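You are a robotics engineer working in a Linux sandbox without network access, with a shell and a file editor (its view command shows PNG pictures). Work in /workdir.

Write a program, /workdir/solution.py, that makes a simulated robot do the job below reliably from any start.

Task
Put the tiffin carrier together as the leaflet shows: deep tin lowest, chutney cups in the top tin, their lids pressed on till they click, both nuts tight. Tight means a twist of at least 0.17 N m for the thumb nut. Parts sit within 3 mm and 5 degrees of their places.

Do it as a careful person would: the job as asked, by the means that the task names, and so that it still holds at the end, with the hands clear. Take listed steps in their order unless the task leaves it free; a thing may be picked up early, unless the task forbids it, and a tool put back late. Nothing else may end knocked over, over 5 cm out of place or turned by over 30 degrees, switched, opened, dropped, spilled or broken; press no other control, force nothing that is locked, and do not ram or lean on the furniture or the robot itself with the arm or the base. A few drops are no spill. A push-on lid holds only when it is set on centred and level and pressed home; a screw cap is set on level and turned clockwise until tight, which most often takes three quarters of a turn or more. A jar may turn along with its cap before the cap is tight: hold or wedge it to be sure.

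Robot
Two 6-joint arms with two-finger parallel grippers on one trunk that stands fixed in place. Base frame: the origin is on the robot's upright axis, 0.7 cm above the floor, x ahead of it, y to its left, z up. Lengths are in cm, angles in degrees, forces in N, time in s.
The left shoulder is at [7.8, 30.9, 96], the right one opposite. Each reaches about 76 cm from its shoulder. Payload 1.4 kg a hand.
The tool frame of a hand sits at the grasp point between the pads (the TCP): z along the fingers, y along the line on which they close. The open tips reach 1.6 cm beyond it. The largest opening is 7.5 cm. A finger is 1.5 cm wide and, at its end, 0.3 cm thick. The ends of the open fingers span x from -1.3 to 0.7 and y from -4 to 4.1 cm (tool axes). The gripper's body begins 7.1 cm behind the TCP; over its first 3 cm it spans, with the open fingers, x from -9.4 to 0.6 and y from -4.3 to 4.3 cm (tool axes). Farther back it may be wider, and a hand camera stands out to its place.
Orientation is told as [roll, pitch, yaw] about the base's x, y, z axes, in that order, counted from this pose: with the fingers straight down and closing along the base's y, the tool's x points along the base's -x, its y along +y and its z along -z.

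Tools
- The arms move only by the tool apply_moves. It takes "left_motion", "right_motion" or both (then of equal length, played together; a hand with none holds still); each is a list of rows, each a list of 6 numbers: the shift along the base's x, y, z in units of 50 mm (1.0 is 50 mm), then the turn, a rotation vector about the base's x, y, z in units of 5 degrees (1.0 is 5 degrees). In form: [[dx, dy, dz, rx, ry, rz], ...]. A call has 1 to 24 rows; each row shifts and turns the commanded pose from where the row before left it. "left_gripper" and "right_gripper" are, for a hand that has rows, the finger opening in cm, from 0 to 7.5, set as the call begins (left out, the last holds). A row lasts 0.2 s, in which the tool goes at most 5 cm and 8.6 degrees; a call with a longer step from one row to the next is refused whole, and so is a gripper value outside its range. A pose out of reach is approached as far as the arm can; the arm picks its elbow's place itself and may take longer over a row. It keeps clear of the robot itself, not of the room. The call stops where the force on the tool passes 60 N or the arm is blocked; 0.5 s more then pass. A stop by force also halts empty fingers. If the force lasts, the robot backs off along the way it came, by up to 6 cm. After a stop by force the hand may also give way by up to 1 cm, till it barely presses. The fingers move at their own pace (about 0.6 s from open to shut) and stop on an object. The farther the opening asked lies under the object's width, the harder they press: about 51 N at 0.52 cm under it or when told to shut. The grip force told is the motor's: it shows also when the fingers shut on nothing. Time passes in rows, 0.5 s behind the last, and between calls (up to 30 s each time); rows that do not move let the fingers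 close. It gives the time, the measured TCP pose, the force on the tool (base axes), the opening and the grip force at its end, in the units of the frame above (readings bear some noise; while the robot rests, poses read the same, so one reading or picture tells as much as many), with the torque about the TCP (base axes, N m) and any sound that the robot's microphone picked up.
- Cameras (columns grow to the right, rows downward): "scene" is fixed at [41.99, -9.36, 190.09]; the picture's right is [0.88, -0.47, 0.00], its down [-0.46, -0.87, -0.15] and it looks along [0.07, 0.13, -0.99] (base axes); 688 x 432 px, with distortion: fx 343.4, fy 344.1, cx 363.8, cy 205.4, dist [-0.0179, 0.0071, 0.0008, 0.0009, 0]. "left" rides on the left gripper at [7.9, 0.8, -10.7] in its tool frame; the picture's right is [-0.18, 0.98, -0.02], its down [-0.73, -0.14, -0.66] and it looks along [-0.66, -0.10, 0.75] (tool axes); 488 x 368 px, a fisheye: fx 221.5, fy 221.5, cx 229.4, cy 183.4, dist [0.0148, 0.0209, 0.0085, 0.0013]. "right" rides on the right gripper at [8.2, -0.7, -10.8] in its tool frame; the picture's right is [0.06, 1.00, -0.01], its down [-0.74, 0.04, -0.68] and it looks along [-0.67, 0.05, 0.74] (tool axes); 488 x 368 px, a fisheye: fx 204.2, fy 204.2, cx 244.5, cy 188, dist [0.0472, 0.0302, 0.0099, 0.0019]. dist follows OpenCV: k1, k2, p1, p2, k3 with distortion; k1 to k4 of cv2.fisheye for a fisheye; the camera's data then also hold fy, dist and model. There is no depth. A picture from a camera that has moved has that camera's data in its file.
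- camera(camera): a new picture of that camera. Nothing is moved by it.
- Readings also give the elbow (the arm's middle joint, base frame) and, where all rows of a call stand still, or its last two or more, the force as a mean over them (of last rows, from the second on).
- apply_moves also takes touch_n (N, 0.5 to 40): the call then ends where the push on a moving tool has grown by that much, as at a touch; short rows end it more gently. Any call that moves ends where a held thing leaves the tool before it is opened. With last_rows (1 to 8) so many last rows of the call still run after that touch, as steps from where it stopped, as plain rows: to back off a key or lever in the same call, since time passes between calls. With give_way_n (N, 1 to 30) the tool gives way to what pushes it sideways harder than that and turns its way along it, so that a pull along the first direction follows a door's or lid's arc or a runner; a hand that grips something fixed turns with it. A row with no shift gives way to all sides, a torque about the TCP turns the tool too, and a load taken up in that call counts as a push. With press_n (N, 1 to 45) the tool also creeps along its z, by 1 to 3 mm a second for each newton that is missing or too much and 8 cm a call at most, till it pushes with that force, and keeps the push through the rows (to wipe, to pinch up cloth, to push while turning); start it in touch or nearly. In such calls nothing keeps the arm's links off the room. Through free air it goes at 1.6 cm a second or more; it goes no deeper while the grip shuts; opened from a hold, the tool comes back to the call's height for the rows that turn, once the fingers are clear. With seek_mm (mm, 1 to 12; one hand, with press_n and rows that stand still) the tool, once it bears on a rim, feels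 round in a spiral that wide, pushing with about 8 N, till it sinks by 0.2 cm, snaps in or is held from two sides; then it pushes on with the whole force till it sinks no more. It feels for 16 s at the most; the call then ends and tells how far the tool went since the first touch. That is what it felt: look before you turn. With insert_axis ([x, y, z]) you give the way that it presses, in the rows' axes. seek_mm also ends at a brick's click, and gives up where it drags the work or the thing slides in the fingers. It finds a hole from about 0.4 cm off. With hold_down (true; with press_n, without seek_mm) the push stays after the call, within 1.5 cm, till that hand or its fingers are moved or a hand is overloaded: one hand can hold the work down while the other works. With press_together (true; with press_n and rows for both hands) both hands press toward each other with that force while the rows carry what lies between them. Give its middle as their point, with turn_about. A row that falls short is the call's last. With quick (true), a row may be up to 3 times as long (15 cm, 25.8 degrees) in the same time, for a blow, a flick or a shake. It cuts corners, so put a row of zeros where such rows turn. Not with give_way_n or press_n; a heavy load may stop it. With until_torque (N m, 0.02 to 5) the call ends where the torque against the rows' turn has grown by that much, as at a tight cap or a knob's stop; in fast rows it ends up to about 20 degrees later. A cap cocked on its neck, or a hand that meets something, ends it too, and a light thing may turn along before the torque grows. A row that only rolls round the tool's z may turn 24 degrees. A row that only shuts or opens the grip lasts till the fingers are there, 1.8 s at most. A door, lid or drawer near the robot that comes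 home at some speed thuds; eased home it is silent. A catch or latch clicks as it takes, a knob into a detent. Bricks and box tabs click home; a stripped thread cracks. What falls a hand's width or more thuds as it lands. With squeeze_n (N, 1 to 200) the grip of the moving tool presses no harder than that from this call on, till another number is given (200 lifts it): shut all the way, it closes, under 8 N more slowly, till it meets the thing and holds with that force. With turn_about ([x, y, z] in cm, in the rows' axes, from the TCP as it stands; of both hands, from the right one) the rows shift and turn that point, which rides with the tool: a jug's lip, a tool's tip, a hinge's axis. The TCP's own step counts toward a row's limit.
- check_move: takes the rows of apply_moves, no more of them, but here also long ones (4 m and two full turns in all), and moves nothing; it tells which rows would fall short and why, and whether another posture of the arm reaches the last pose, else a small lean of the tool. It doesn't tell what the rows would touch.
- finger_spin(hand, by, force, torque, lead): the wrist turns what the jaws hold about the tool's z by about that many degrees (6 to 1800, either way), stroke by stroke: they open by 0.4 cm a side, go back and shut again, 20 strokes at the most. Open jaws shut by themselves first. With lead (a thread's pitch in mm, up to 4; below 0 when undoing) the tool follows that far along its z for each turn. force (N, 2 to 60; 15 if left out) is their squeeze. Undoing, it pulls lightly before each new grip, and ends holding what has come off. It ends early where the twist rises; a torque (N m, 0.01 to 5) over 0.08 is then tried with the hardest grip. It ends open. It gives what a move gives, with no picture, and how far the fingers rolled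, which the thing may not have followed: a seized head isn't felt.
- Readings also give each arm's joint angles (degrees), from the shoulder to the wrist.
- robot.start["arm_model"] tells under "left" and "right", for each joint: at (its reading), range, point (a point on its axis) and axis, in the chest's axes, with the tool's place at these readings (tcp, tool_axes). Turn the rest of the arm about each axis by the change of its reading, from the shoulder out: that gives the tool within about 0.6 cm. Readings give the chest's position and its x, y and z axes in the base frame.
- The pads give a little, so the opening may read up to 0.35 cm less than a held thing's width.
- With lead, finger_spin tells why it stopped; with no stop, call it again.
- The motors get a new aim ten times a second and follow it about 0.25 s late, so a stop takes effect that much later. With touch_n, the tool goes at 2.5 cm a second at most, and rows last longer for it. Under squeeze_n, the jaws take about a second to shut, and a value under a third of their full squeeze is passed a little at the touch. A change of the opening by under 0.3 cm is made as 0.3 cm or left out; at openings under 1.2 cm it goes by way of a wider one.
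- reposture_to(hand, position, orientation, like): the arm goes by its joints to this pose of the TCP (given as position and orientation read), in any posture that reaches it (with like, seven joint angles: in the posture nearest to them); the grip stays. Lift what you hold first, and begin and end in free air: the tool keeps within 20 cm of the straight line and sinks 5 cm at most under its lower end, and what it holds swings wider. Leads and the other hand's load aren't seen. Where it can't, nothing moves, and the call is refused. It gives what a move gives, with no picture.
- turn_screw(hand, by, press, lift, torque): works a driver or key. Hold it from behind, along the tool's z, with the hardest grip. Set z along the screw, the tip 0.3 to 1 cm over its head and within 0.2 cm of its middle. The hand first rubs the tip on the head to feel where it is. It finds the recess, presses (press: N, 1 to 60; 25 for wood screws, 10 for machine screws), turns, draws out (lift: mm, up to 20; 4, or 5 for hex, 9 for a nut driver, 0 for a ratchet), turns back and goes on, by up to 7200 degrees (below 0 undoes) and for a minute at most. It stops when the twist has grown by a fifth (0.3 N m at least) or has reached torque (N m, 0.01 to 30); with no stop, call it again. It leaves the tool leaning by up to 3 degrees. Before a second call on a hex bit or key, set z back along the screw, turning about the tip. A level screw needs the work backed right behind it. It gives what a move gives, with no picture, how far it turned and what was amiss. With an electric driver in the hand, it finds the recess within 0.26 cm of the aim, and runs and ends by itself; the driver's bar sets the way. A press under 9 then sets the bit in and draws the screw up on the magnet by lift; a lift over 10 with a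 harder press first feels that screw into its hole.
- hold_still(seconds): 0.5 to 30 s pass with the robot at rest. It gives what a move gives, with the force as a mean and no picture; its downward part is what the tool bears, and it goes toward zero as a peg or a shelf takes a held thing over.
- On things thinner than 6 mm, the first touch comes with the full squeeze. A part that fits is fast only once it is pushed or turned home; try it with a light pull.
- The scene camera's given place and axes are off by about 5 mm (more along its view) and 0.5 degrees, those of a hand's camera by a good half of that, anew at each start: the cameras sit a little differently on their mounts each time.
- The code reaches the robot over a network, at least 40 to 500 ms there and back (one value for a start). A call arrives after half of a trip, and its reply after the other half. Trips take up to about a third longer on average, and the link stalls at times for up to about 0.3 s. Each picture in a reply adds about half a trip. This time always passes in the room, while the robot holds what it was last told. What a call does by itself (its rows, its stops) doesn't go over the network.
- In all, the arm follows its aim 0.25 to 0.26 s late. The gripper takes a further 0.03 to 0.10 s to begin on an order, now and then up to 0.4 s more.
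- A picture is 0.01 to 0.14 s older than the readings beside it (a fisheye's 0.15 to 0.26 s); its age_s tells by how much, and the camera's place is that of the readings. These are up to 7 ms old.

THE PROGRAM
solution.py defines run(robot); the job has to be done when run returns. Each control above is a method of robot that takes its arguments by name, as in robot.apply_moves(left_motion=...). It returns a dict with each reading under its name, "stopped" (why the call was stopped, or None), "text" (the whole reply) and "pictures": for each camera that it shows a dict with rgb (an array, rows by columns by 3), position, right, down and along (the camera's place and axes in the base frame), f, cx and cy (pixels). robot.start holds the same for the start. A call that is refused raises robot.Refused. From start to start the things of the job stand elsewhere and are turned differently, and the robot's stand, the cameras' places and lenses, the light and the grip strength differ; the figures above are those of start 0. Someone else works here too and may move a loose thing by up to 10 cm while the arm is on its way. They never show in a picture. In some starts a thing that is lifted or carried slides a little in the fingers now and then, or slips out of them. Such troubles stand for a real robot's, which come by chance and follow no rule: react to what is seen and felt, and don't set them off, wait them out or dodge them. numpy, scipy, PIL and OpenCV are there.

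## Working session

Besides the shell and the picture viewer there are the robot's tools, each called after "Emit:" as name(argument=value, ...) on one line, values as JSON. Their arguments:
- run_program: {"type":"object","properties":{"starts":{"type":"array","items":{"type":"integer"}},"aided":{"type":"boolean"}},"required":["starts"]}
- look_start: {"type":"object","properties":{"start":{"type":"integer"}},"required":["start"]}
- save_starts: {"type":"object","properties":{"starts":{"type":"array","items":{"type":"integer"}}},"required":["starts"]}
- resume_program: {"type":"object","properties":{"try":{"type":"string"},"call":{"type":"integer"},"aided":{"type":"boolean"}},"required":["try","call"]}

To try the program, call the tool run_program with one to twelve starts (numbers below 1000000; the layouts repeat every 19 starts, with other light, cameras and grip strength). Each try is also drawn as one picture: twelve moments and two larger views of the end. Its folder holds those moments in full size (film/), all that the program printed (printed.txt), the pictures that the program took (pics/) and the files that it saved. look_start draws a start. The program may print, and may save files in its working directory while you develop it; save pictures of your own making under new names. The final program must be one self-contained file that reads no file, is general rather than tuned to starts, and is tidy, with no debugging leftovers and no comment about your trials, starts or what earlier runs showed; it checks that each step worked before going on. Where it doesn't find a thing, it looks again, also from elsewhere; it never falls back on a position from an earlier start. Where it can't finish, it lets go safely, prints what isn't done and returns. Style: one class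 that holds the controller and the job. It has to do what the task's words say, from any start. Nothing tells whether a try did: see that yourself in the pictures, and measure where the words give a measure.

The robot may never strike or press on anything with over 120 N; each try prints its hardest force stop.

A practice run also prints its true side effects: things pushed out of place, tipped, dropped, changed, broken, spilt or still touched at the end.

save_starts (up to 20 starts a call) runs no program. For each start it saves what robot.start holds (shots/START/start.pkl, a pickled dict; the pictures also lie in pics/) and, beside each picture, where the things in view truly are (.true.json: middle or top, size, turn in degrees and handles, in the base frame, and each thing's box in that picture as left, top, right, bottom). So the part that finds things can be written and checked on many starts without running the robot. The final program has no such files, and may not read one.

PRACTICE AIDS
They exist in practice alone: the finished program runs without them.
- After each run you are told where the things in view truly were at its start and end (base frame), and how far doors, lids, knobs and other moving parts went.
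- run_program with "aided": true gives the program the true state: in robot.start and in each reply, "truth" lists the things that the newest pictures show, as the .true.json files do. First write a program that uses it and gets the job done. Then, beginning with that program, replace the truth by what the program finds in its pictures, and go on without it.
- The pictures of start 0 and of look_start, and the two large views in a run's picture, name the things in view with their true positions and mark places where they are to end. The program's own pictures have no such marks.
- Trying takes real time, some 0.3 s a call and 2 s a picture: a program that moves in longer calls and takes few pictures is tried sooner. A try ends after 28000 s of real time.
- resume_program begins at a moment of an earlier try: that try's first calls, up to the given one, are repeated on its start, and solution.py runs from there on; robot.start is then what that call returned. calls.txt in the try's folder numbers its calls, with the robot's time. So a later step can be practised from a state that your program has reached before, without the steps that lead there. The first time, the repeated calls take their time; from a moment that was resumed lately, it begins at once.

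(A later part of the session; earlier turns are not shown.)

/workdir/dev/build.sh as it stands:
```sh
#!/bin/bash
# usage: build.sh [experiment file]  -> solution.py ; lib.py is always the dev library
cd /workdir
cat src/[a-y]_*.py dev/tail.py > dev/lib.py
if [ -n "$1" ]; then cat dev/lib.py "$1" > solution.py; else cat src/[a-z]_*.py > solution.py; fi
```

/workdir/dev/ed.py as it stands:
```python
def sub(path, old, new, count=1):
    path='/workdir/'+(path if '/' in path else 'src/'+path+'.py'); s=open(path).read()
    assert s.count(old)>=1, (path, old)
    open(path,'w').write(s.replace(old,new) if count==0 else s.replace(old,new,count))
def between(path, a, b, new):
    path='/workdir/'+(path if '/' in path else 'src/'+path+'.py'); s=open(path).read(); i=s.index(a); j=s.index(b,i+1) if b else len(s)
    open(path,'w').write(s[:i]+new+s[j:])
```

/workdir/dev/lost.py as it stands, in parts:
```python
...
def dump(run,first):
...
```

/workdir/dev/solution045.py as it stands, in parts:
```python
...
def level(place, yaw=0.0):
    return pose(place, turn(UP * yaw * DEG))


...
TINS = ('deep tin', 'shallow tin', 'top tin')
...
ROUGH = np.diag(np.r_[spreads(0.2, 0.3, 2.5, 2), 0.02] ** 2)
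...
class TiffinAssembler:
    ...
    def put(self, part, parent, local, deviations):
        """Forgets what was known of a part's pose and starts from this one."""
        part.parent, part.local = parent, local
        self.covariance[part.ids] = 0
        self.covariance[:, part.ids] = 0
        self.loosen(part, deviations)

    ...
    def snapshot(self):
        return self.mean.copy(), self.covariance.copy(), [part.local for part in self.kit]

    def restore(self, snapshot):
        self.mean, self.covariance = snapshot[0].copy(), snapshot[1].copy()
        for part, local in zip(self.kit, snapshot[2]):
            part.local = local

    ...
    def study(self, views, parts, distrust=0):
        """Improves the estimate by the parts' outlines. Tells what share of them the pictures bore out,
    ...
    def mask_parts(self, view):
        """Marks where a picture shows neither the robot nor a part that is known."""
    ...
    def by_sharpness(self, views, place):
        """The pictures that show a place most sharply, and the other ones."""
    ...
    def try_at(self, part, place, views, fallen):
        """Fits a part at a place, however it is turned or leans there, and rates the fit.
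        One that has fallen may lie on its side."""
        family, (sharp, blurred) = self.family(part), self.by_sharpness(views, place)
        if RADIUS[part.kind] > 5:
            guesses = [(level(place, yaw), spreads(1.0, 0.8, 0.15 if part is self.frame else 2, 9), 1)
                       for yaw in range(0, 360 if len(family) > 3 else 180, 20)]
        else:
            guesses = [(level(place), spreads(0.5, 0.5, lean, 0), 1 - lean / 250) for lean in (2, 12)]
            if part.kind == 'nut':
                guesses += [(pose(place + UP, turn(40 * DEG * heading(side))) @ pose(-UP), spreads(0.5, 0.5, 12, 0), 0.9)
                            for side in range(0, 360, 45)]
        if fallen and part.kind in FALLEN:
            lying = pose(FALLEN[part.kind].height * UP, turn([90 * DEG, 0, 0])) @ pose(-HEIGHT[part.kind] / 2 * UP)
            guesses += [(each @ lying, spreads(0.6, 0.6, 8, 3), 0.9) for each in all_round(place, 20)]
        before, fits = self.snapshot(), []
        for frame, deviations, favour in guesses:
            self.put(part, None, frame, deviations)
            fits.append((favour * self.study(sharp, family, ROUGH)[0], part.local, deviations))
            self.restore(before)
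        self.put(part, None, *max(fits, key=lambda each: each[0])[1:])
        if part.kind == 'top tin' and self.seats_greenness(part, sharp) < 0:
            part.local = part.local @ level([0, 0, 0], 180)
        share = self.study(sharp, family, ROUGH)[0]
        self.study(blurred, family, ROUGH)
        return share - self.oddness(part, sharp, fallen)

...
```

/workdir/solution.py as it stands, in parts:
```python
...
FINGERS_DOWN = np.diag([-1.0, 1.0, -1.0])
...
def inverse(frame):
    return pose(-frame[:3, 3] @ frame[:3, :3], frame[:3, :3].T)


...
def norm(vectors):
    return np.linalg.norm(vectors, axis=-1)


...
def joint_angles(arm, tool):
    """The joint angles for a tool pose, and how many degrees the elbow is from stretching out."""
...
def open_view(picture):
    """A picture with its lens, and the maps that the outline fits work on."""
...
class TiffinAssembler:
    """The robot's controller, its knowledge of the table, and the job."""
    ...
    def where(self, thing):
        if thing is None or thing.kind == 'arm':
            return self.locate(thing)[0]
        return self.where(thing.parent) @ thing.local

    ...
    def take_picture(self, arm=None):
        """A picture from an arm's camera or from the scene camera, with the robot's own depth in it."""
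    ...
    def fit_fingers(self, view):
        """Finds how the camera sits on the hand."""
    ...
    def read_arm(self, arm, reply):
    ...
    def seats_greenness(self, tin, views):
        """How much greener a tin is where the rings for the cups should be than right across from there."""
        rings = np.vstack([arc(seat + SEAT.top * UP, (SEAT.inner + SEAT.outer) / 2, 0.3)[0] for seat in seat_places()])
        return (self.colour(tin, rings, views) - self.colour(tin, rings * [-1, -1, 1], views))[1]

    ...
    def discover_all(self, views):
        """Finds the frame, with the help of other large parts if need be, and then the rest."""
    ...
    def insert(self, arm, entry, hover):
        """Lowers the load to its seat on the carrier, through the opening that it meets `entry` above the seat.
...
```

View /tmp/m.png

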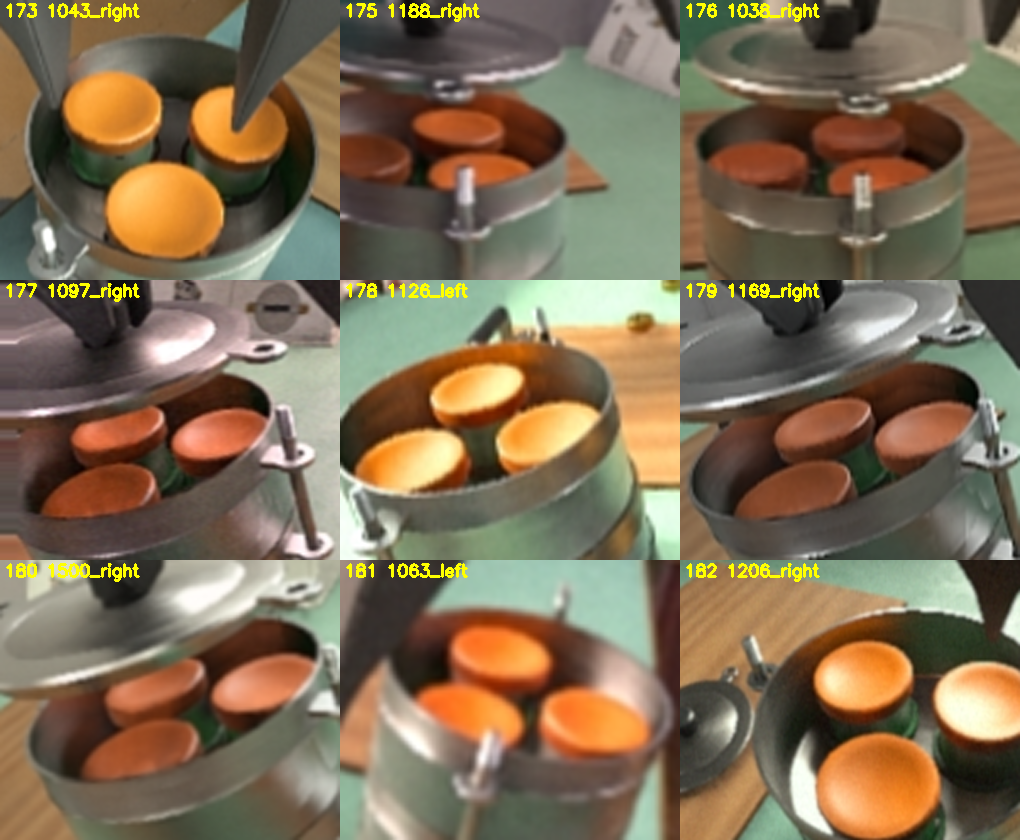

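```bash
cd /workdir/dev; cat mk_surveys.py; echo -----; cat sv.py; echo -----; cat x17.py; ls -la ../surveys 2>/dev/null | head -5; ls ../runs/*/log.pkl | wc -l; sed -n 1,60p ../src/b_shapes.py; sed -n 150,200p tail.py
```

```text
# rebuild survey.pkl from older runs' logs and pictures
from lib import *
import glob, sys
from PIL import Image
class Rep:
    def __init__(s, run):
        s.L = pickle.load(open(run + '/log.pkl', 'rb')); files = sorted(glob.glob(run + '/pics/*.png'))
        for c in ('left', 'right', 'scene'): s.L[0][2]['pictures'][c]['rgb'] = np.array(Image.open(run + '/pics/000_%s.png' % c).convert('RGB'))
        files = files[3:]; s.cams = [i for i, e in enumerate(s.L) if e[0] == 'camera'][:11]
        for i, f in zip(s.cams, files):
            c = s.L[i][1]['camera']; assert c in f; s.L[i][2]['pictures'][c]['rgb'] = np.array(Image.open(f).convert('RGB'))
        s.start = s.L[0][2]; s.log = [0]
    def camera(s, camera): return s.L[s.i][2]
os.makedirs('/workdir/surveys', exist_ok=True)
for run in glob.glob('/workdir/runs/026_*') + [f for f in glob.glob('/workdir/runs/027_*') if 'start28' not in f] + glob.glob('/workdir/runs/011_*')+ glob.glob('/workdir/runs/010_start15'):
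    r = Rep(run); d = Dev(r); d.save_overlays = False; pics = []; truth = {}
    for i in range(1, r.cams[-1] + 1):
        n, kw, rep = r.L[i]; r.i = i
        if n == 'camera':
            arm = {'left': d.left, 'right': d.right}.get(kw['camera']); v = d.take_picture(arm)
            if arm: d.fit_fingers(v)
            for t in rep['truth']: truth[(t['name'], tuple(t['centre']))] = t
            if i > 2: pics.append(dict(pic=rep['pictures'][kw['camera']], arm=arm, angles=getattr(v, 'angles', 0), reading=getattr(v, 'reading', 0), depth=v.depth.astype(np.float16)))
        else:
            for a in d.arms: d.read_arm(a, rep)
    state = {k: v for k, v in vars(d).items() if k not in ('robot', 'pending')}
    pickle.dump((state, pics, list(truth.values())), open('/workdir/surveys/%s.pkl' % run.split('start')[1], 'wb')); print(run, len(pics), len(truth), pics[0]['arm'])
-----
from lib import *
import glob, sys
class R: log=[0]; truth=None
def survey(k):
    state, pics, truth = pickle.load(open(f'/workdir/surveys/{k}.pkl', 'rb'))
    d = Dev.__new__(Dev); vars(d).update(state); d.robot = R(); d.robot.truth = truth; views = []; d.wood = np.zeros(GRID.shape[:2]); d.inland = d.wood + 9; d.kit = [Record(key=key, kind=kind, parent=None, local=np.eye(4), ids=d.unknowns(np.zeros(6))) for key, kind in enumerate(KIT)]; d.frame = d.kit[0]; d.backdrop = None
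    for p in pics:
        v = open_view(p['pic']); v.arm, v.angles, v.reading, v.depth, v.fits = p['arm'], p['angles'], p['reading'], p['depth'].astype(float), {}; views.append(v)
    return d, views
KS = sorted(int(f.split('/')[-1][:-4]) for f in glob.glob('/workdir/surveys/*.pkl'))
def nearest(d, place):
    if d.frame in d.parts and len(d.parts) > 1: place = place - d.where(d.frame)[:3, 3] + [t for t in d.robot.truth if t['name'] == 'tiffin frame'][0]['centre']
    t = min([t for t in d.robot.truth if t['name'] in KIND], key=lambda t: norm(place[:2] - t['centre'][:2])); e = norm(place[:2] - t['centre'][:2])
    return (KIND[t['name']] if e < 2.2 else '-'), e, t
-----


def run(robot):
    main(robot, lambda d: d.assemble())
total 150288
drwxr-xr-x  2 agent agent    4096 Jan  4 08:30 .
drwxr-xr-x 15 agent agent    4096 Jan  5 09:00 ..
-rw-r--r--  1 agent agent 9048141 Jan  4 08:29 1.pkl
-rw-r--r--  1 agent agent 9048160 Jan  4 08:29 11.pkl
119
# ---------------------------------------------------------------- shapes of the parts and of the hand

SPAN = 6.95  # from the carrier's axis to a rod
TINS = ('deep tin', 'shallow tin', 'top tin')
LUGGED = TINS + ('tiffin lid',)
KIT = ('frame', 'top tin', 'tiffin lid', 'deep tin', 'shallow tin', 'handle') + 3 * ('cup lid',) + 3 * ('cup',) + 2 * ('nut',)
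HEIGHT = {'frame': 16.0, 'deep tin': 5.6, 'shallow tin': 3.85, 'top tin': 5.0, 'tiffin lid': 2.48,
          'handle': 4.93, 'cup': 3.1, 'cup lid': 0.87, 'nut': 1.35}
# How high each part sits on the finished carrier.
STACK = {'deep tin': 0.95, 'shallow tin': 6.17, 'top tin': 9.67, 'tiffin lid': 14.1, 'handle': 14.87, 'nut': 15.2}
FRAME = Record(disc=5.8, top=1.27, rod=0.275, tab=1.14, tab_end=8.0, tab_top=0.3)
TIN = Record(rim=5.86, mouth=5.64, wall=5.76, foot=0.5, band=1.57, floor=0.7, lug_drop=0.78, lug=0.81, hole=0.37)
SEAT = Record(out=3.17, inner=2.03, outer=2.25, top=1.12)
LID = Record(rim=5.84, top=0.78, dish=4.33, dish_top=0.72, lug=0.85, lug_top=0.77, knob=0.9, plug=5.55)
HANDLE = Record(tab_top=0.32, half=1.01, hole=0.35, post=3.45, post_half=0.72, bar=0.68, bar_level=4.22)
CUP = Record(rim=1.95, mouth=1.78, wall=1.9)
CAP = Record(rim=2.13, mouth=1.97, rest=2.58)
NUT = Record(head=1.2, neck=0.5, boss=0.68, hole=0.37, rest=15.7, drop=0.3)
# The points by which a part is lined up: the holes for the rods, or else its middle.
MARKS = {kind: np.array([[SPAN, 0, z], [-SPAN, 0, z]]) for kind, z in (
    *((tin, HEIGHT[tin] - TIN.lug_drop) for tin in TINS), ('tiffin lid', LID.lug_top), ('handle', HANDLE.tab_top))}
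MARKS.update({kind: np.zeros((1, 3)) for kind in ('cup', 'cup lid', 'nut')})
# How wide a part is where it is held, and how hard it is squeezed.
GRIPS = {**dict.fromkeys(TINS, (0.27, 200)), 'frame': (0.5, 200), 'tiffin lid': (1.9, 200), 'handle': (1.5, 200),
         'cup': (3.8, 28), 'cup lid': (4.1, 14), 'nut': (2.4, 25)}
# Parts that can be stood up when they lie on their side: how far along their axis they are held for that,
# how wide they are there, how high their axis then lies, and at what lean they may be let go.
FALLEN = {'handle': Record(middle=2.0, width=0.3, height=0.9, lean=10),
          'cup': Record(middle=1.55, width=3.8, height=1.9, lean=22),
          'nut': Record(middle=0.92, width=2.4, height=1.2, lean=22)}
TOPPLED = 65  # the lean from which on a part counts as lying on its side
# How far from its seat a small part may seem once it has gone in: sideways and upward.
ENTERED = {'cup': (0.75, 0.25), 'cup lid': (0.7, 0.25), 'nut': (0.55, 0.7)}
# The same once it is let go: sideways, downward, upward, and by its lean. A lid may yet lean on its cup.
SEATED = {'cup lid': (0.4, -0.5, 0.56, 13), 'nut': (0.75, -0.9, 0.7, 15)}
TILTS = (0, 10, 18, 25, 31, 37, 43, 49, 54)  # by which the fingers may point forward
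FLAT_TILT = 49  # from which on the hand's camera is hardly above what is held
BACK_TILT = 45  # by which they may point backward
NUT_OPENING, LUG_OPENING = 3.7, 2.6
PITCH = 0.1
FREE_TURNS = 4.0  # that a nut makes before it can meet the handle
STROKE_STEP = 3
# Twists as the arm feels them, in N m. They include its friction, and leave a margin over the 0.17 asked for.
SNUG, SLIPPING, TIGHT = 0.18, 0.27, 0.37
HAND_GAP, HANDLE_GAP = 4.0, 0.9  # that the hand at a nut keeps from the other hand and from the handle
# Pairs of to-and-fro strokes that free a part which has caught: x, y and yaw in its own axes.
SHAKES = (((0, 0.3, 2.5), (0, -0.3, 2.5)), ((0.5, 0, 0), (0, 0.5, 0)), ((0.35, 0.35, 1.5), (0.35, -0.35, 1.5)))
RELEASE = 0.7  # by how much the fingers open to let go
# Cross-sections of a finger, as its z, its thickness and the x of its far edge.
FINGER = np.array([(1.55, 0.2, -0.55), (-1.4, 0.66, -2.9), (-5.13, 2.22, -5.9), (-6.4, 2.38, -7.0)])
FINGER_BACK = 0.74
FINGERTIP = np.array([0.3, 0, 1.55])


def arc(centre, radius, step, sign=0, middle=0.0, half=180.0):
    """Points and tangents of a level arc. Sign 1 tells that its inside is brighter, -1 its outside."""
    count = max(4, round(2 * half * DEG * round(radius, 1) / step))
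    out = heading(middle + half * ((2 * np.arange(count) + 1) / count - 1))
    return np.asarray(centre) + radius * out, np.cross(UP, out), sign, 1.0

        if r: self.checkpoint('%02d' % self.count)
        return r

    def find(self, kind):
        return [p for p in self.parts if p.kind == kind]

    def report(self, parts=None):
        for p in (parts or self.parts) if self.robot.truth else ():
            T = self.where(p); c = carry(T, [0, 0, HEIGHT[p.kind] * self.scale / 2])
            ts = [t for t in self.robot.truth if KIND.get(t['name']) == p.kind]
            if not ts: continue
            t = min(ts, key=lambda t: norm(c - t['centre']))
            self.say('%-11s' % p.kind, 'true', t['centre'], t['yaw'], t['tilt'], 'err', c - t['centre'], 'yaw %.1f tilt %.1f' % (wrapped(bearing(T[:3, 0]) - t['yaw'], 180), slant(T)))


def main(robot, body):
    """prints go to out.txt, only a short tail is shown"""
    import io, contextlib
    r = Proxy(robot); buf = io.StringIO(); t = time.time()
    with contextlib.redirect_stdout(buf):
        if robot.start['time_s'] > 1:
            import glob
            def off(f): return sum(norm(a.reading[:3, 3] - r.start[a.name + '_position']) for a in pickle.load(open(f, 'rb'))['arms'])
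            f = min(sorted(glob.glob('/workdir/runs/*/cp_*.pkl'))[-400:], key=off)
            d = Dev.__new__(Dev); vars(d).update(pickle.load(open(f, 'rb'))); d.robot = r; d.stage = f.split('cp_')[1][:-4]; d.say('resumed', f, off(f))
            for a in d.arms: d.read_arm(a, r.start); a.travelled = False
            d.closing = None; d.setbacks = 0; d.backdrop = getattr(d, 'backdrop', None)
            for p in d.kit: p.dim = p.upturned = False
        else: d = Dev(r)
        try: body(d)
        except Exception: traceback.print_exc(file=buf)
        d.flush(0); d.say('real %.0f s, cpu %.0f s' % (time.time() - t, time.process_time()))
    open('out.txt', 'w').write(buf.getvalue()); print(buf.getvalue()[-150:])
    pickle.dump(r.log, open('log.pkl', 'wb'))
```

Emit:
save_starts(starts=[174])

```text
shots/174: start.pkl, pics/000_scene.true.json, pics/000_right.true.json, pics/000_left.true.json
```

```bash
cd /workdir; sed -n 66,110p src/d_estimate.py; echo ...; sed -n 160,390p src/d_estimate.py
```

```text
        self.backdrop = None  # the scene camera's view of the table without the parts
        self.closing = None  # the cup lid that a click would come from
        self.table = WORK_LEVEL
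        self.wood = np.zeros(GRID.shape[:2])  # 1 on a board, -1 on the bare table
        self.inland = np.full(GRID.shape[:2], 9.0)  # how far each cell is from the table's edge

    def make_arm(self, name, start):
        model, chest = start['arm_model'][name], np.array(start['chest position'])
        turning = [0, 1, 3, 4, 5, 6]
        arm = Record(name=name, kind='arm', turning=turning, load=None, opening=start[name + '_width'],
                     at=np.array(model['at'])[turning], limits=np.array(model['range'])[turning],
                     points=np.array(model['point'])[turning] + chest, axes=unit(np.array(model['axis'])[turning]),
                     tool_at=pose(model['tcp'] + chest, Rotation.from_matrix(np.transpose(model['tool_axes'])).as_matrix()),
                     joint_error=self.unknowns(ERROR_SPREADS), foot_error=self.unknowns(spreads(0.9, 0.4, 0.5, 0.5)),
                     tool_error=self.unknowns(spreads(0.1, 0.1, 0.25, 0.25)), drift=self.unknowns(DRIFT),
                     mount_error=self.unknowns(spreads(0.2, 0.25, 0.3, 0.3)))
        measure_links(arm)
        arm.angles = arm.at
        self.read_arm(arm, start)
        arm.aim, arm.astray, arm.travelled, arm.way_back = arm.reading, False, False, None
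        arm.mount = inverse(arm.reading) @ open_view(start['pictures'][name]).given
        arm.surfaces = {}
        return arm

    def other(self, arm):
        return self.right if arm is self.left else self.left

    # ------------------------------------------------------------ the estimate

    def unknowns(self, deviations):
        known = len(self.mean)
        ids = known + np.arange(len(deviations))
        self.mean = np.pad(self.mean, (0, len(ids)))
        self.covariance = np.pad(self.covariance, (0, len(ids)))
        self.covariance[ids, ids] = np.square(deviations)
        return ids

    @property
    def scale(self):
        return 1 + self.mean[self.size[0]]

    def true_tool(self, arm, angles, reading):
        """Where the tool truly is at these readings, and how its twist depends on the unknowns."""
        nominal, points, axes = forward(arm, angles)
        terms = error_terms(angles, nominal, points, axes)
...
        self.loosen(part, deviations)

    def loosen(self, part, deviations, pivot=np.eye(4)):
        """Allows for a part having moved, by a twist about a pivot that is given in its own axes."""
        ways = adjoint(pivot) * deviations
        self.covariance[np.ix_(part.ids, part.ids)] += ways @ ways.T

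    def attach(self, part, parent):
        """From now on the part rides with this parent."""
        (frame, slope), (holder, holder_slope) = self.locate(part), self.locate(parent)
        change = np.eye(len(self.mean))
        change[part.ids] = adjoint(inverse(frame)) @ (slope - holder_slope)
        self.covariance = change @ self.covariance @ change.T
        part.parent, part.local = parent, inverse(holder) @ frame

    def snapshot(self):
        return self.mean.copy(), self.covariance.copy(), [part.local for part in self.kit]

    def restore(self, snapshot):
        self.mean, self.covariance = snapshot[0].copy(), snapshot[1].copy()
        for part, local in zip(self.kit, snapshot[2]):
            part.local = local

    def absorb(self, slope, noise, information, evidence):
        """Takes in evidence on the quantities slope @ unknowns + noise."""
        link = self.covariance @ slope.T
        gain = link @ np.linalg.inv(np.eye(len(slope)) + information @ (slope @ link + noise))
        self.mean = self.mean + gain @ evidence
        covariance = self.covariance - gain @ information @ link.T
        self.covariance = (covariance + covariance.T) / 2
        for part in self.kit:
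            part.local = part.local @ nudge(self.mean[part.ids])
            self.mean[part.ids] = 0

    def assume(self, part, against, wanted, deviations):
        """Takes in that a part has this pose against another thing, within the deviations."""
        (frame, slope), (holder, holder_slope) = self.locate(part), self.locate(against)
        off = inverse(frame) @ holder @ wanted
        information = np.diag(1 / np.square(deviations))
        self.absorb(adjoint(inverse(frame)) @ (slope - holder_slope), 0, information,
                    information @ np.r_[off[:3, 3], turn_vector(off[:3, :3])])

    # ------------------------------------------------------------ looking

    def take_picture(self, arm=None):
        """A picture from an arm's camera or from the scene camera, with the robot's own depth in it."""
        if not self.rested:
            self.send(self.left, [], rest=1)
        name = arm.name if arm else 'scene'
        view = open_view(self.robot.camera(camera=name)['pictures'][name])
        view.arm = arm
        if arm:
            arm.reading = view.given @ inverse(arm.mount)
            view.angles, view.reading = arm.angles, arm.reading
        self.mask_robot(view)
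        return view

    def mask_robot(self, view):
        to_camera = inverse(self.locate_camera(view)[0])
        view.depth = np.full(view.lit.shape, np.inf)
        for arm in self.arms:
            blocks = [carry(self.where(arm), block_surface(block, 2.0)) for block in hand_blocks(arm.width, arm.mount)]
            if arm is view.arm:
                blocks = blocks[:-2]
            else:
                joints = forward(arm, arm.angles)[1]
                corners = 4.2 * np.array(list(itertools.product((1, -1), repeat=3)))
                blocks += [np.vstack([joints[a] + corners, joints[b] + corners]) for a, b in ((1, 2), (2, 3), (3, 4))]
            for block in blocks:
                points, mask = carry(to_camera, block), np.zeros(view.lit.shape, np.uint8)
                cover(view, mask, points)
                mask = cv2.dilate(mask, np.ones((5, 5))) > 0
                view.depth[mask] = np.minimum(view.depth[mask], norm(points).min())

    def fit_fingers(self, view):
        """Finds how the camera sits on the hand."""
        (tool, slope), (camera, camera_slope) = self.locate(view.arm), self.locate_camera(view)
        frame = inverse(camera) @ tool
        slope = np.vstack([adjoint(inverse(tool)) @ (slope - camera_slope), np.zeros(len(self.mean))])
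        edges = bundle(finger_outline(view.arm.width, inverse(frame)[:3, 3]))
        noise = np.diag(np.r_[spreads(0.04, 0.04, 0.1, 0.1), 0] ** 2)
        view.clear = view.lit
        found = fit(view, frame, 1.0, lambda _: edges, slope @ self.covariance @ slope.T + noise)
        if found.share > 0.45:
            self.absorb(slope, noise, found.information, found.evidence)

    def visible_edges(self, view, part, change=np.zeros(6), dull=False):
        """The edges of a part that nothing hides in a picture, after a change of its pose."""
        camera, place = self.locate_camera(view)[0], self.where(part) @ nudge(change)
        frame = inverse(camera) @ place
        eye = inverse(frame)[:3, 3] / self.scale
        view.clear = view.lit & (view.depth > norm(frame[:3, 3]) + 2)
        edges = bundle(outline(part.kind, eye, np.clip(3 * norm(eye) / view.focal[0], 0.15, 0.6), dull))
        edges = subset(edges, lookup(view.clear, project(view, carry(frame, self.scale * edges.points))))
        # The edges of a cup's ring and of its lid are easily taken for its own.
        ringed = part.kind == 'cup' and part.parent is self.frame
        points, keep = carry(place, self.scale * edges.points), edges.points[:, 2] >= 0.6 * ringed
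        for other in self.parts:
            to_other = inverse(self.where(other))
            eye = carry(to_other, camera[:3, 3])
            if norm(eye) < norm(frame[:3, 3]) + 20:
                tubes = SOLIDS[other.kind] + (ringed and other.kind == 'cup lid') * np.array([0, 0, 0, 0.4, -0.3, 0])
                keep &= ~hidden(carry(to_other, points) / self.scale, eye / self.scale, tubes)
        return subset(edges, keep)

    def match(self, view, part):
        """Fits a part's outline in a picture, without changing the estimate."""
        (frame, slope), (camera, camera_slope) = self.locate(part), self.locate_camera(view)
        slope = np.vstack([adjoint(inverse(frame)) @ (slope - camera_slope), np.eye(len(self.mean))[self.size]])
        frame = inverse(camera) @ frame
        distance, yaw = norm(frame[:3, 3]), 0.05
        if part.kind in LUGGED:  # from low down, a lug tells its place poorly
            yaw = 0.25 * distance / max(1.5, inverse(frame)[2, 3] - MARKS[part.kind][0, 2])
        noise = np.diag(np.r_[spreads(0.001 * distance, 0.001 * distance, 0.1, yaw), 0.003] ** 2)
        visible, prior = partial(self.visible_edges, view, part), slope @ self.covariance @ slope.T + noise
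        found = fit(view, frame, self.scale, visible, prior)
        if found and found.share < 0.45 and part.kind == 'cup' and part.parent is not self.frame:
            dull = fit(view, frame, self.scale, partial(visible, dull=True), prior)
            if dull and 0.8 * dull.share > found.share:
                found, dull.share = dull, 0.8 * dull.share
        if found:
            found.slope, found.noise = slope, noise
        return found

    def seek(self, part, views, slack):
        """Moves a part, within the slack, to where its outline meets the most edges in all the pictures at once."""
        ways = np.diag(slack)
        if part.parent in self.arms:  # it mostly slides along the pads, or swings about the line between them
            ways = np.hstack([adjoint(inverse(part.local) @ pose(UP)) * slack * [1, 0.2, 1, 0.2, 1, 0.3], ways[:, 5:] / 2])
        for share in (1.0, 0.1):
            outlines = []
            for view in views:
                edges, frame = self.visible_edges(view, part), inverse(self.locate_camera(view)[0]) @ self.where(part)
                if len(edges.points) > 12:
                    outlines.append(probes(view, *trace(view, frame, self.scale, edges), edges, 80))
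            if outlines:
                part.local = part.local @ nudge(search(outlines, np.pad(share * ways @ ways.T, (0, 1))))

    def find_lugs(self, part, views):
        """Turns a round part about its axis if its lugs show much better elsewhere."""
        yaws = np.arange(-95, 85).reshape(-1, 10)
        hits, counts = np.zeros(yaws.shape), np.full(yaws.shape, 30)
        for view, row in itertools.product(views, range(len(yaws))):
            changes = np.outer(yaws[row], spreads(0, 0, 0, 1))
            edges = self.visible_edges(view, part, changes[5])
            edges = subset(edges, edges.ends)
            if len(edges.points) > 5:
                frame = inverse(self.locate_camera(view)[0]) @ self.where(part) @ nudge(changes[5])
                hits[row] += edge_hits(probes(view, *trace(view, frame, self.scale, edges), edges, 200), changes - changes[5])
                counts[row] += len(edges.points)
        scores = hits / counts
        if scores.max() > max(0.03, scores[abs(yaws) < 3].max()) + 0.06:
            part.local = part.local @ level([0, 0, 0], yaws.flat[scores.argmax()])
            self.loosen(part, spreads(0.05, 0.05, 0.3, 2))
            self.study(views, [part])

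    def study(self, views, parts, distrust=0):
        """Improves the estimate by the parts' outlines. Tells what share of them the pictures bore out,
        and how much of them there was to be seen."""
        borne, weight = 0.0, 10.0
        for view in views:
            eye = self.locate_camera(view)[0][:3, 3]
            for part in sorted(parts, key=lambda part: norm(self.where(part)[:3, 3] - eye) / RADIUS[part.kind]):
                found = self.match(view, part)
                if found:
                    if found.weight > 15 and found.share > 0.32 and found.surprise < 30:
                        self.absorb(found.slope, found.noise + distrust, found.information, found.evidence)
                    borne += found.weight * found.share / (1 + (found.surprise / 35) ** 2)
                    weight += found.weight
        return borne / weight, weight - 10

    def crowded(self, part):
        """Tells whether a part seems to be where another one is: any other on the table, one of its kind on the carrier."""
        for other in self.parts:
            if other is not part and other.parent is part.parent and (part.parent is None or other.kind == part.kind):
                apart = RADIUS[part.kind] + RADIUS[other.kind]
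                if norm((part.local - other.local)[:2, 3]) < (0.7 * apart if apart < 5 else 1.5):
                    return True
        return False

    def follow(self, part, views, slacks):
        """Finds a part that may have moved, with all that rides on it. The least of the slacks that explains
        the pictures counts. Returns the share of its outline that was found, 0 if it is gone, or None if it is out of sight."""
        before = best = self.snapshot()
        family, best_share, best_rank, best_weight = self.family(part), 0.0, None, 0.0
        for rank, slack in enumerate(slacks):
            self.restore(before)
            if rank > 1:
                self.seek(part, views, slack)
            self.loosen(part, slacks[min(rank, 1)])
            share, weight = self.study(views, family)
            if weight < 20 and rank == 0:
                return None
            # The wider the search and the shorter the outline, the more of it meets some edge by chance.
            chance = 0.265 - 0.005 * len(family) + (part.parent not in self.arms) * 10 * min(rank, 2) / (weight + 40)
            shrunk = max(1.0, (rank > 1) * best_weight / (weight + 1)) ** 0.4
            needed = max(chance * (0.6 if part.dim else 1), 1.03 * shrunk * best_share + 5 / (weight + 1))
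            if share > needed and not (rank and self.crowded(part)):
                best, best_share, best_rank, best_weight = self.snapshot(), share, rank, weight
            if best_share > (0.64 if rank else 0.72) or rank == 1 and best_rank == 0 and best_share > 0.5:
                break
        self.restore(best)
        if best_share and part.kind in LUGGED:
            self.find_lugs(part, views)
        return best_share

    def tie_in(self, view, parts):
        """Corrects an arm by its picture of parts at rest. In a new posture it may be much farther off than reckoned."""
        before, best, best_share = self.snapshot(), None, -1
        for factor in (0, 4, 12):
            self.restore(before)
            self.covariance[view.arm.drift, view.arm.drift] += (factor * DRIFT) ** 2
            share, weight = self.study([view], parts)
            if share > 1.1 * best_share + 0.02 + 5 / (weight + 10):
                best, best_share = self.snapshot(), max(share, 0.2)
            if best_share > 0.56:
                break
        self.restore(best)

    def look(self, arms, but=None):
        """Pictures from the arms' cameras, tied in by the parts that no hand has touched."""
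        views = [self.take_picture(arm) for arm in arms]
        resting = [part for part in self.parts if part.parent not in self.arms and part is not but]
        for view in views:
            if view.arm.travelled:
                self.tie_in(view, resting)
                self.mask_robot(view)
            else:
                self.study([view], [part for part in resting if part not in self.family(self.frame)])
            view.arm.travelled = False
        return views
```

```bash
cd /workdir/dev; python mont.py /tmp/m.png 3 0.8 ../runs/045_start174/pics/{006,010,013,017,020}_left.png ../runs/045_start174/pics/025_right.png; sed -n 100,135p ../src/b_shapes.py; grep -n "def hallmark" -A14 ../src/b_shapes.py; grep -n "^OUTLOOKS\|^ROUGH\|^STIRRED\|^SLID" ../src/*.py
```

```text
        return [rim(outer, top, 1), rim(inner, top, -1)]

    def foot(radius, z, half=60):
        return arc([0, 0, z], radius, step, 0, facing, half)

    def wall(radius, low, high):
        return flanks([0, 0, low], [0, 0, high], radius, eye, step)

    def lugs(z, radius, hole, half=115):
        return [edge for side in (1, -1) for edge in (
            arc([side * SPAN, 0, z], radius, 0.6 * step, 0, 90 - 90 * side, half),
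            arc([side * SPAN, 0, z], hole, 0.6 * step))]

    if kind == 'frame':
        edges = [rim(FRAME.disc, FRAME.top)] + faint([foot(FRAME.disc, 0, 50)])
        for side in (1, -1):
            x, z = side * SPAN, FRAME.tab_top
            edges += flanks([x, 0, 1.2], [x, 0, 12], FRAME.rod, eye, 1.5 * step)
            edges += flanks([x, 0, 12], [x, 0, top - 0.1], FRAME.rod, eye, 0.7 * step)
            edges += [arc([x, 0, top], 0.8 * FRAME.rod, step, 0, bearing([x, 0, 0] - eye), 40),
                      line([side * FRAME.tab_end, -0.6, z], [side * FRAME.tab_end, 0.6, z], step)]
            edges += [line([side * 6, y, z], [side * 7.5, y, z], step) for y in (FRAME.tab, -FRAME.tab)]
        return edges
    if kind in TINS:
        edges = brim(TIN.rim, TIN.mouth) + lugs(top - TIN.lug_drop, TIN.lug, TIN.hole)
        edges += faint([foot(TIN.rim, top - TIN.band), arc([0, 0, 0.85], TIN.mouth, 2 * step, 0, facing + 180, 100)])
        edges += faint([foot(TIN.wall, TIN.foot)], 0.5)
        edges += wall(TIN.wall, 0.7, top - TIN.band) + wall(TIN.rim, top - 1.4, top - 0.2)
        if kind == 'top tin':
            edges += faint([arc(seat + z * UP, radius, step, sign, bearing(eye - seat) + side, 85)
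                            for seat in seat_places() for radius, z, sign, side in (
                                (SEAT.inner, SEAT.top, 1, 0), (SEAT.outer, TIN.floor, -1, 0),
                                (SEAT.inner, TIN.floor, 1, 180), (SEAT.outer, SEAT.top, -1, 180))])
        return edges
    if kind == 'tiffin lid':
        edges = [rim(LID.knob, top)] + wall(LID.knob, 1.5, top - 0.15) + lugs(LID.lug_top, LID.lug, TIN.hole)
159:def hallmark(kind):
160-    """The level edges by which a part is first noticed from above: its rim, or the handle's bar."""
161-    edges = outline(kind, 1000 * UP, 0.1)
162-    return {'handle': edges[4:6], 'tiffin lid': edges[-2:]}.get(kind, edges[:1])
163-
164-
165-def solids(kind):
166-    """A part as upright tubes: x, y, inner radius, outer radius, lowest z and highest z."""
167-    top = HEIGHT[kind]
168-
169-    def pair(x, *tube):
170-        return [(x, 0, *tube), (-x, 0, *tube)]
171-
172-    if kind == 'frame':
173-        tubes = [(0, 0, 0, 5.7, 0, 1.0)] + pair(SPAN, 0, FRAME.rod, 0, top) + pair(SPAN, 0, 1.05, 0, 0.25)
../src/d_estimate.py:8:SLID = [spreads(0.03, 0, 0, 0.2), spreads(0.3, 0, 0, 2.5), spreads(1.2, 0, 0, 8)]
../src/d_estimate.py:10:STIRRED = [spreads(0.03, 0.03, 0.3, 0.2), spreads(0.2, 0.2, 2, 2), spreads(0.6, 0.6, 7, 6)]
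../src/d_estimate.py:13:ROUGH = np.diag(np.r_[spreads(0.2, 0.3, 2.5, 2), 0.02] ** 2)
../src/d_estimate.py:20:OUTLOOKS = ((35, 42, 20, 5), (50, 44, 15, 20), (56, 26, -5, 20), (49, 6, -25, 15), (38, 12, -15, 5))
```

View /tmp/m.png

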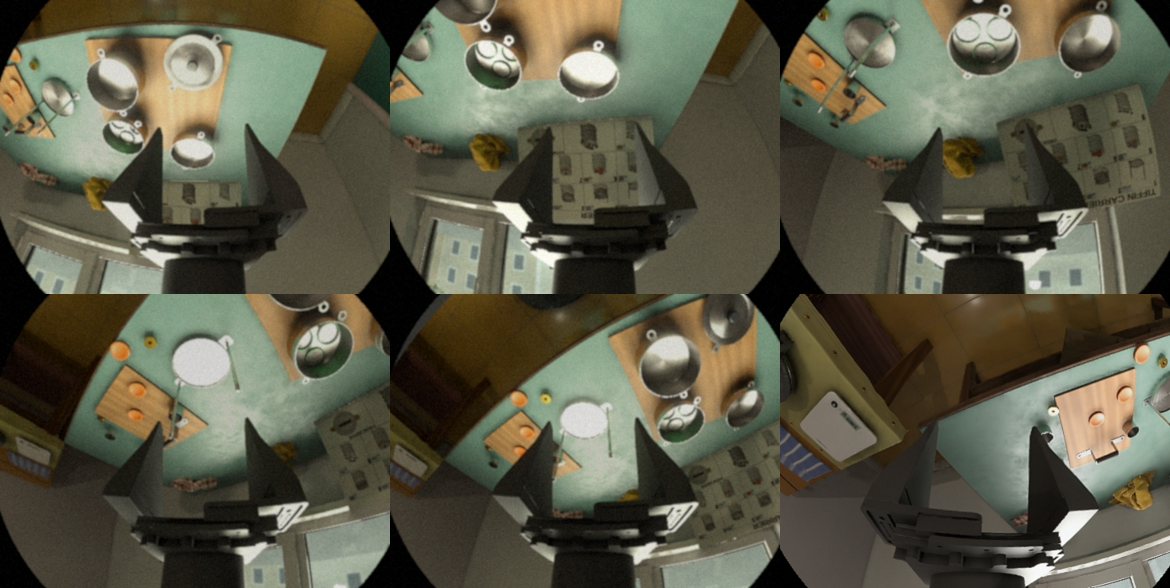

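Emit:
save_starts(starts=[173,175,176,177,178,179,180,181,182])

```text
shots/173: start.pkl, pics/000_scene.true.json, pics/000_right.true.json, pics/000_left.true.json
shots/175: start.pkl, pics/000_scene.true.json, pics/000_right.true.json, pics/000_left.true.json
shots/176: start.pkl, pics/000_scene.true.json, pics/000_right.true.json, pics/000_left.true.json
shots/177: start.pkl, pics/000_scene.true.json, pics/000_right.true.json, pics/000_left.true.json
shots/178: start.pkl, pics/000_scene.true.json, pics/000_right.true.json, pics/000_left.true.json
shots/179: start.pkl, pics/000_scene.true.json, pics/000_right.true.json, pics/000_left.true.json
shots/180: start.pkl, pics/000_scene.true.json, pics/000_right.true.json, pics/000_left.true.json
shots/181: start.pkl, pics/000_scene.true.json, pics/000_right.true.json, pics/000_left.true.json
shots/182: start.pkl, pics/000_scene.true.json, pics/000_right.true.json, pics/000_left.true.json
```

```bash
cd /workdir/dev; mkdir -p sv2; cat > mk2.py <<'EOF'
import sys; sys.path.insert(0,'/workdir')
from solution import *
import glob,os,pickle,json
def pics(run): return sorted([f for f in glob.glob(run+'/pics/*.png') if not os.path.basename(f).startswith('000_')],key=lambda f:int(os.path.basename(f).split('_')[0]))
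done=set()
for run in sorted(glob.glob('/workdir/runs/03*_start*'))[::-1]:
    k=run.split('start')[1]
    if not k.isdigit() or k in done or not os.path.exists(run+'/log.pkl'): continue
    L=pickle.load(open(run+'/log.pkl','rb'))
    if L[0][2]['time_s']>1: continue
    cams=[i for i,e in enumerate(L) if e[0]=='camera'][:11]
    if [L[i][1]['camera'] for i in cams]!=['scene']+['left']*5+['right']*5: print('skip',run); continue
    shots=[];truth={}
    for i,f in zip(cams,pics(run)):
        j=max(j for j in range(i) if 'left_joint angles' in L[j][2])
        shots.append((L[i][1]['camera'],f,L[i][2]['pictures'][L[i][1]['camera']],{a:b for a,b in L[j][2].items() if a not in('pictures','truth')}))
        for t in L[i][2].get('truth',[]): truth.setdefault(t['name'],t['centre'])
    pickle.dump((run,L[0][2],shots,truth),open(f'sv2/{k}.pkl','wb')); done.add(k)
T={173:'48.5 -3.9 45 34 43.4 12.7 61 12 60.6 28',174:'52.5 3.6 42.5 24.5 58.5 44.6 57.2 26.1 36.4 39.3',175:'48.8 -5.3 42.3 38.6 54.7 21.3 41.9 19 67.5 40.3',
176:'50.9 -5.3 45.5 28.9 42.5 15.6 60.2 13.9 62.5 29.1',177:'57 7.8 45.2 31.8 40.6 52.4 61.6 28.8 66.2 51.4',178:'55 -11.6 50.1 8.8 71 22.1 66.4 3.9 54.1 26.8',
179:'55 -2.3 49.6 17.6 48.6 34.7 64.7 16.1 68.2 32.2',180:'63.2 -1.7 53.2 18.5 53.5 38.4 70.6 15.2 74.5 34.5',181:'55.7 -.4 44.7 32.2 42.6 18.3 60.2 18.3 60.1 34.5',182:'55.4 -2.3 53.9 32.3 70 30.8 68.4 14.7 52.2 18.7'}
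for k,t in T.items():
    run=f'/workdir/runs/045_start{k}'; start=pickle.load(open(f'/workdir/shots/{k}/start.pkl','rb')); d=TiffinAssembler(Record(start=start)); shots=[]
    rep={a:b for a,b in start.items() if a not in('pictures','truth')}
    for f in pics(run)[:11]:
        cam=f.split('_')[-1][:-4]; j=json.load(open(f[:-3]+'json')); r=dict(rep)
        ref=pickle.load(open('sv2/150.pkl','rb'))[2][len(shots)][3]; r.update({a:b for a,b in ref.items() if a.startswith(('left','right'))})
        if cam!='scene':
            arm=getattr(d,cam); reading=open_view({**j,'rgb':cv2.imread(f)}).given@inverse(arm.mount)
            r[cam+'_joint angles']=np.insert(joint_angles(arm,reading)[0],2,0); r[cam+'_position']=reading[:3,3]
            r[cam+'_orientation']=Rotation.from_matrix(reading[:3,:3]@FINGERS_DOWN).as_euler('xyz',degrees=True)
        shots.append((cam,f,j,r))
    for p in start['pictures'].values(): p['rgb']=None
    pickle.dump((run,start,shots,dict(zip(['tiffin frame','deep tiffin tin','shallow tiffin tin','top tiffin tin','tiffin lid'],np.array(t.split(),float).reshape(-1,2)))),open(f'sv2/{k}.pkl','wb'))
print(len(done))
EOF
OMP_NUM_THREADS=1 python mk2.py; cat > s2.py <<'EOF'
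import sys; sys.path.insert(0,'/workdir')
import solution as S
from solution import *
import glob,os,pickle,time
np.set_printoptions(precision=2,suppress=True,linewidth=170)
KS=sorted(int(os.path.basename(f)[:-4]) for f in glob.glob('/workdir/dev/sv2/*.pkl'))
NAME={'frame':'tiffin frame','deep tin':'deep tiffin tin','shallow tin':'shallow tiffin tin','top tin':'top tiffin tin','tiffin lid':'tiffin lid'}
def load(k,cls=TiffinAssembler):
    run,start,shots,truth=pickle.load(open(f'/workdir/dev/sv2/{k}.pkl','rb'))
    for c,p in start['pictures'].items(): p['rgb']=cv2.imread(f'{run}/pics/000_{c}.png')[...,::-1].copy()
    d=cls(Record(start=start)); views=[]
    for cam,f,pic,rep in shots:
        for a in d.arms: d.read_arm(a,rep)
        d.robot.camera=lambda camera:{'pictures':{camera:{**pic,'rgb':cv2.imread(f)[...,::-1].copy()}}}
        views.append(d.take_picture(getattr(d,cam,None)))
    for v in views[1:]: d.fit_fingers(v)
    d.truth={a:np.array(truth[b][:2]) for a,b in NAME.items() if b in truth}; d.robot=None
    return d,views
def what(d,place):
    k=min(d.truth,key=lambda k:norm(d.truth[k]-place[:2])); return k if norm(d.truth[k]-place[:2])<4.5 else '-'
EOF
cat > t106.py <<'EOF'
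from s2 import *
class D(TiffinAssembler):
    def oddness(s,part,views,f):
        s.odd=TiffinAssembler.oddness(s,part,views,f); s.g=s.seats_greenness(part,views); return s.odd
    def try_at(s,part,place,views,f):
        r=TiffinAssembler.try_at(s,part,place,views,f); print('  ',part.kind,'at',what(s,s.where(part)[:3,3]),'%.2f odd %.2f green %.3f z %.2f'%(r,s.odd,s.g,s.where(part)[2,3]-s.table)); return r
    def discover(s,part,views):
        if part.kind in NAME: TiffinAssembler.discover(s,part,views)
for k in sys.argv[1:]:
    t=time.time(); d,v=load(k,D); d.discover_all(v); print(k,[(p.kind,what(d,d.where(p)[:3,3])) for p in d.parts],time.time()-t)
EOF
OMP_NUM_THREADS=1 python t106.py 174 173; ls sv2 | wc -l
```

```text
63
   frame at deep tin 0.11 odd 0.00 green -0.001 z 0.31
   frame at top tin 0.20 odd 0.00 green 0.000 z 0.40
   frame at shallow tin 0.26 odd 0.00 green 0.000 z 1.10
   frame at tiffin lid 0.13 odd 0.00 green -0.000 z 0.40
   frame at deep tin 0.14 odd 0.00 green 0.003 z 0.63
   frame at - 0.13 odd 0.00 green 0.000 z 0.40
   frame at - 0.04 odd 0.00 green 0.000 z 0.59
   frame at - 0.27 odd 0.00 green 0.001 z -0.16
   top tin at deep tin 0.42 odd 0.18 green 0.000 z 0.50
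   top tin at top tin 0.08 odd 0.51 green -0.013 z 0.02
   top tin at shallow tin 0.38 odd 0.19 green 0.000 z -0.53
   top tin at tiffin lid 0.27 odd 0.21 green -0.001 z -1.83
   top tin at deep tin 0.40 odd 0.20 green -0.000 z 0.97
   top tin at shallow tin 0.39 odd 0.19 green -0.000 z -0.20
   top tin at - -0.01 odd 0.12 green 0.003 z 0.40
   top tin at - -0.05 odd 0.14 green 0.002 z -0.60
   tiffin lid at tiffin lid 0.67 odd 0.00 green 0.000 z 0.29
   frame at frame 0.65 odd 0.00 green 0.000 z -0.03
   deep tin at top tin 0.67 odd 0.00 green -0.005 z 0.23
   shallow tin at shallow tin 0.64 odd 0.00 green 0.000 z 0.82
174 [('top tin', 'deep tin'), ('tiffin lid', 'tiffin lid'), ('frame', 'frame'), ('deep tin', 'top tin'), ('shallow tin', 'shallow tin')] 34.970054149627686
   frame at tiffin lid 0.18 odd 0.00 green 0.000 z 0.40
   frame at shallow tin 0.25 odd 0.00 green -0.003 z 0.26
   frame at frame 0.68 odd 0.00 green 0.000 z 0.52
   top tin at top tin 0.72 odd 0.00 green 0.015 z 0.35
   tiffin lid at tiffin lid 0.79 odd 0.00 green 0.000 z 0.25
   deep tin at deep tin 0.68 odd 0.00 green 0.000 z 0.24
   shallow tin at shallow tin 0.68 odd 0.00 green 0.000 z 0.61
173 [('frame', 'frame'), ('top tin', 'top tin'), ('tiffin lid', 'tiffin lid'), ('deep tin', 'deep tin'), ('shallow tin', 'shallow tin')] 12.326246976852417
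73
```

```bash
cd /workdir/dev; cat > e.py <<'EOF'
from ed import *
sub('g_survey', """        before, fits = self.snapshot(), []
        for frame, deviations, favour in guesses:
            self.put(part, None, frame, deviations)
            fits.append((favour * self.study(sharp, family, ROUGH)[0], part.local, deviations))
            self.restore(before)
        self.put(part, None, *max(fits, key=lambda each: each[0])[1:])
        if part.kind == 'top tin' and self.seats_greenness(part, sharp) < 0:
            part.local = part.local @ level([0, 0, 0], 180)
""", """        before, fits = self.snapshot(), []
        for frame, deviations, favour in guesses:
            self.put(part, None, frame, deviations)
            share = self.study(sharp, family, ROUGH)[0]
            backward = part.kind == 'top tin' and self.seats_greenness(part, sharp) < 0
            fits.append((favour * share, part.local @ level([0, 0, 0], 180 * backward), deviations))
            self.restore(before)
        self.put(part, None, *max(fits, key=lambda each: each[0])[1:])
""")
EOF
python e.py; bash build.sh; cat > t107.py <<'EOF'
from s2 import *
class D(TiffinAssembler):
    def oddness(s,part,views,f):
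        s.odd=TiffinAssembler.oddness(s,part,views,f); s.g=s.seats_greenness(part,views); return s.odd
    def try_at(s,part,place,views,f):
        r=TiffinAssembler.try_at(s,part,place,views,f); s.tries=getattr(s,'tries',[])+[(part.kind,what(s,s.where(part)[:3,3]),r,s.odd,s.g,s.frame in s.parts)]; return r
    def discover(s,part,views):
        if part.kind in NAME: TiffinAssembler.discover(s,part,views)
for k in KS[int(sys.argv[1])::2]:
    d,v=load(k,D); d.discover_all(v); res={}
    for p in d.parts:
        if p.kind in TINS:
            d.parts=[q for q in d.parts if q is not p]
            for w in v: d.mask_parts(w)
            sharp=d.by_sharpness(v,d.where(p)[:3,3])[0]; d.parts.append(p)
            res[p.kind]=(what(d,d.where(p)[:3,3]),d.seats_greenness(p,sharp),d.seats_greenness(p,v),d.where(p)[2,3]-d.where(d.frame)[2,3])
    pickle.dump((d.tries,res),open(f'/tmp/r107_{k}.pkl','wb')); print(k,[(p.kind,what(d,d.where(p)[:3,3])) for p in d.parts if p.kind!=what(d,d.where(p)[:3,3])],len(d.parts),flush=True)
EOF
rm -f /tmp/r107_*; (OMP_NUM_THREADS=1 python t107.py 0 > /tmp/o0 2>&1 & OMP_NUM_THREADS=1 python t107.py 1 > /tmp/o1 2>&1; wait); cat /tmp/o0 /tmp/o1 | grep -v "\[\] 5"
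```

```text
Still running in the background as job /tmp/bash_jobs.1000/dbe233a11365 (pid 17288).
```

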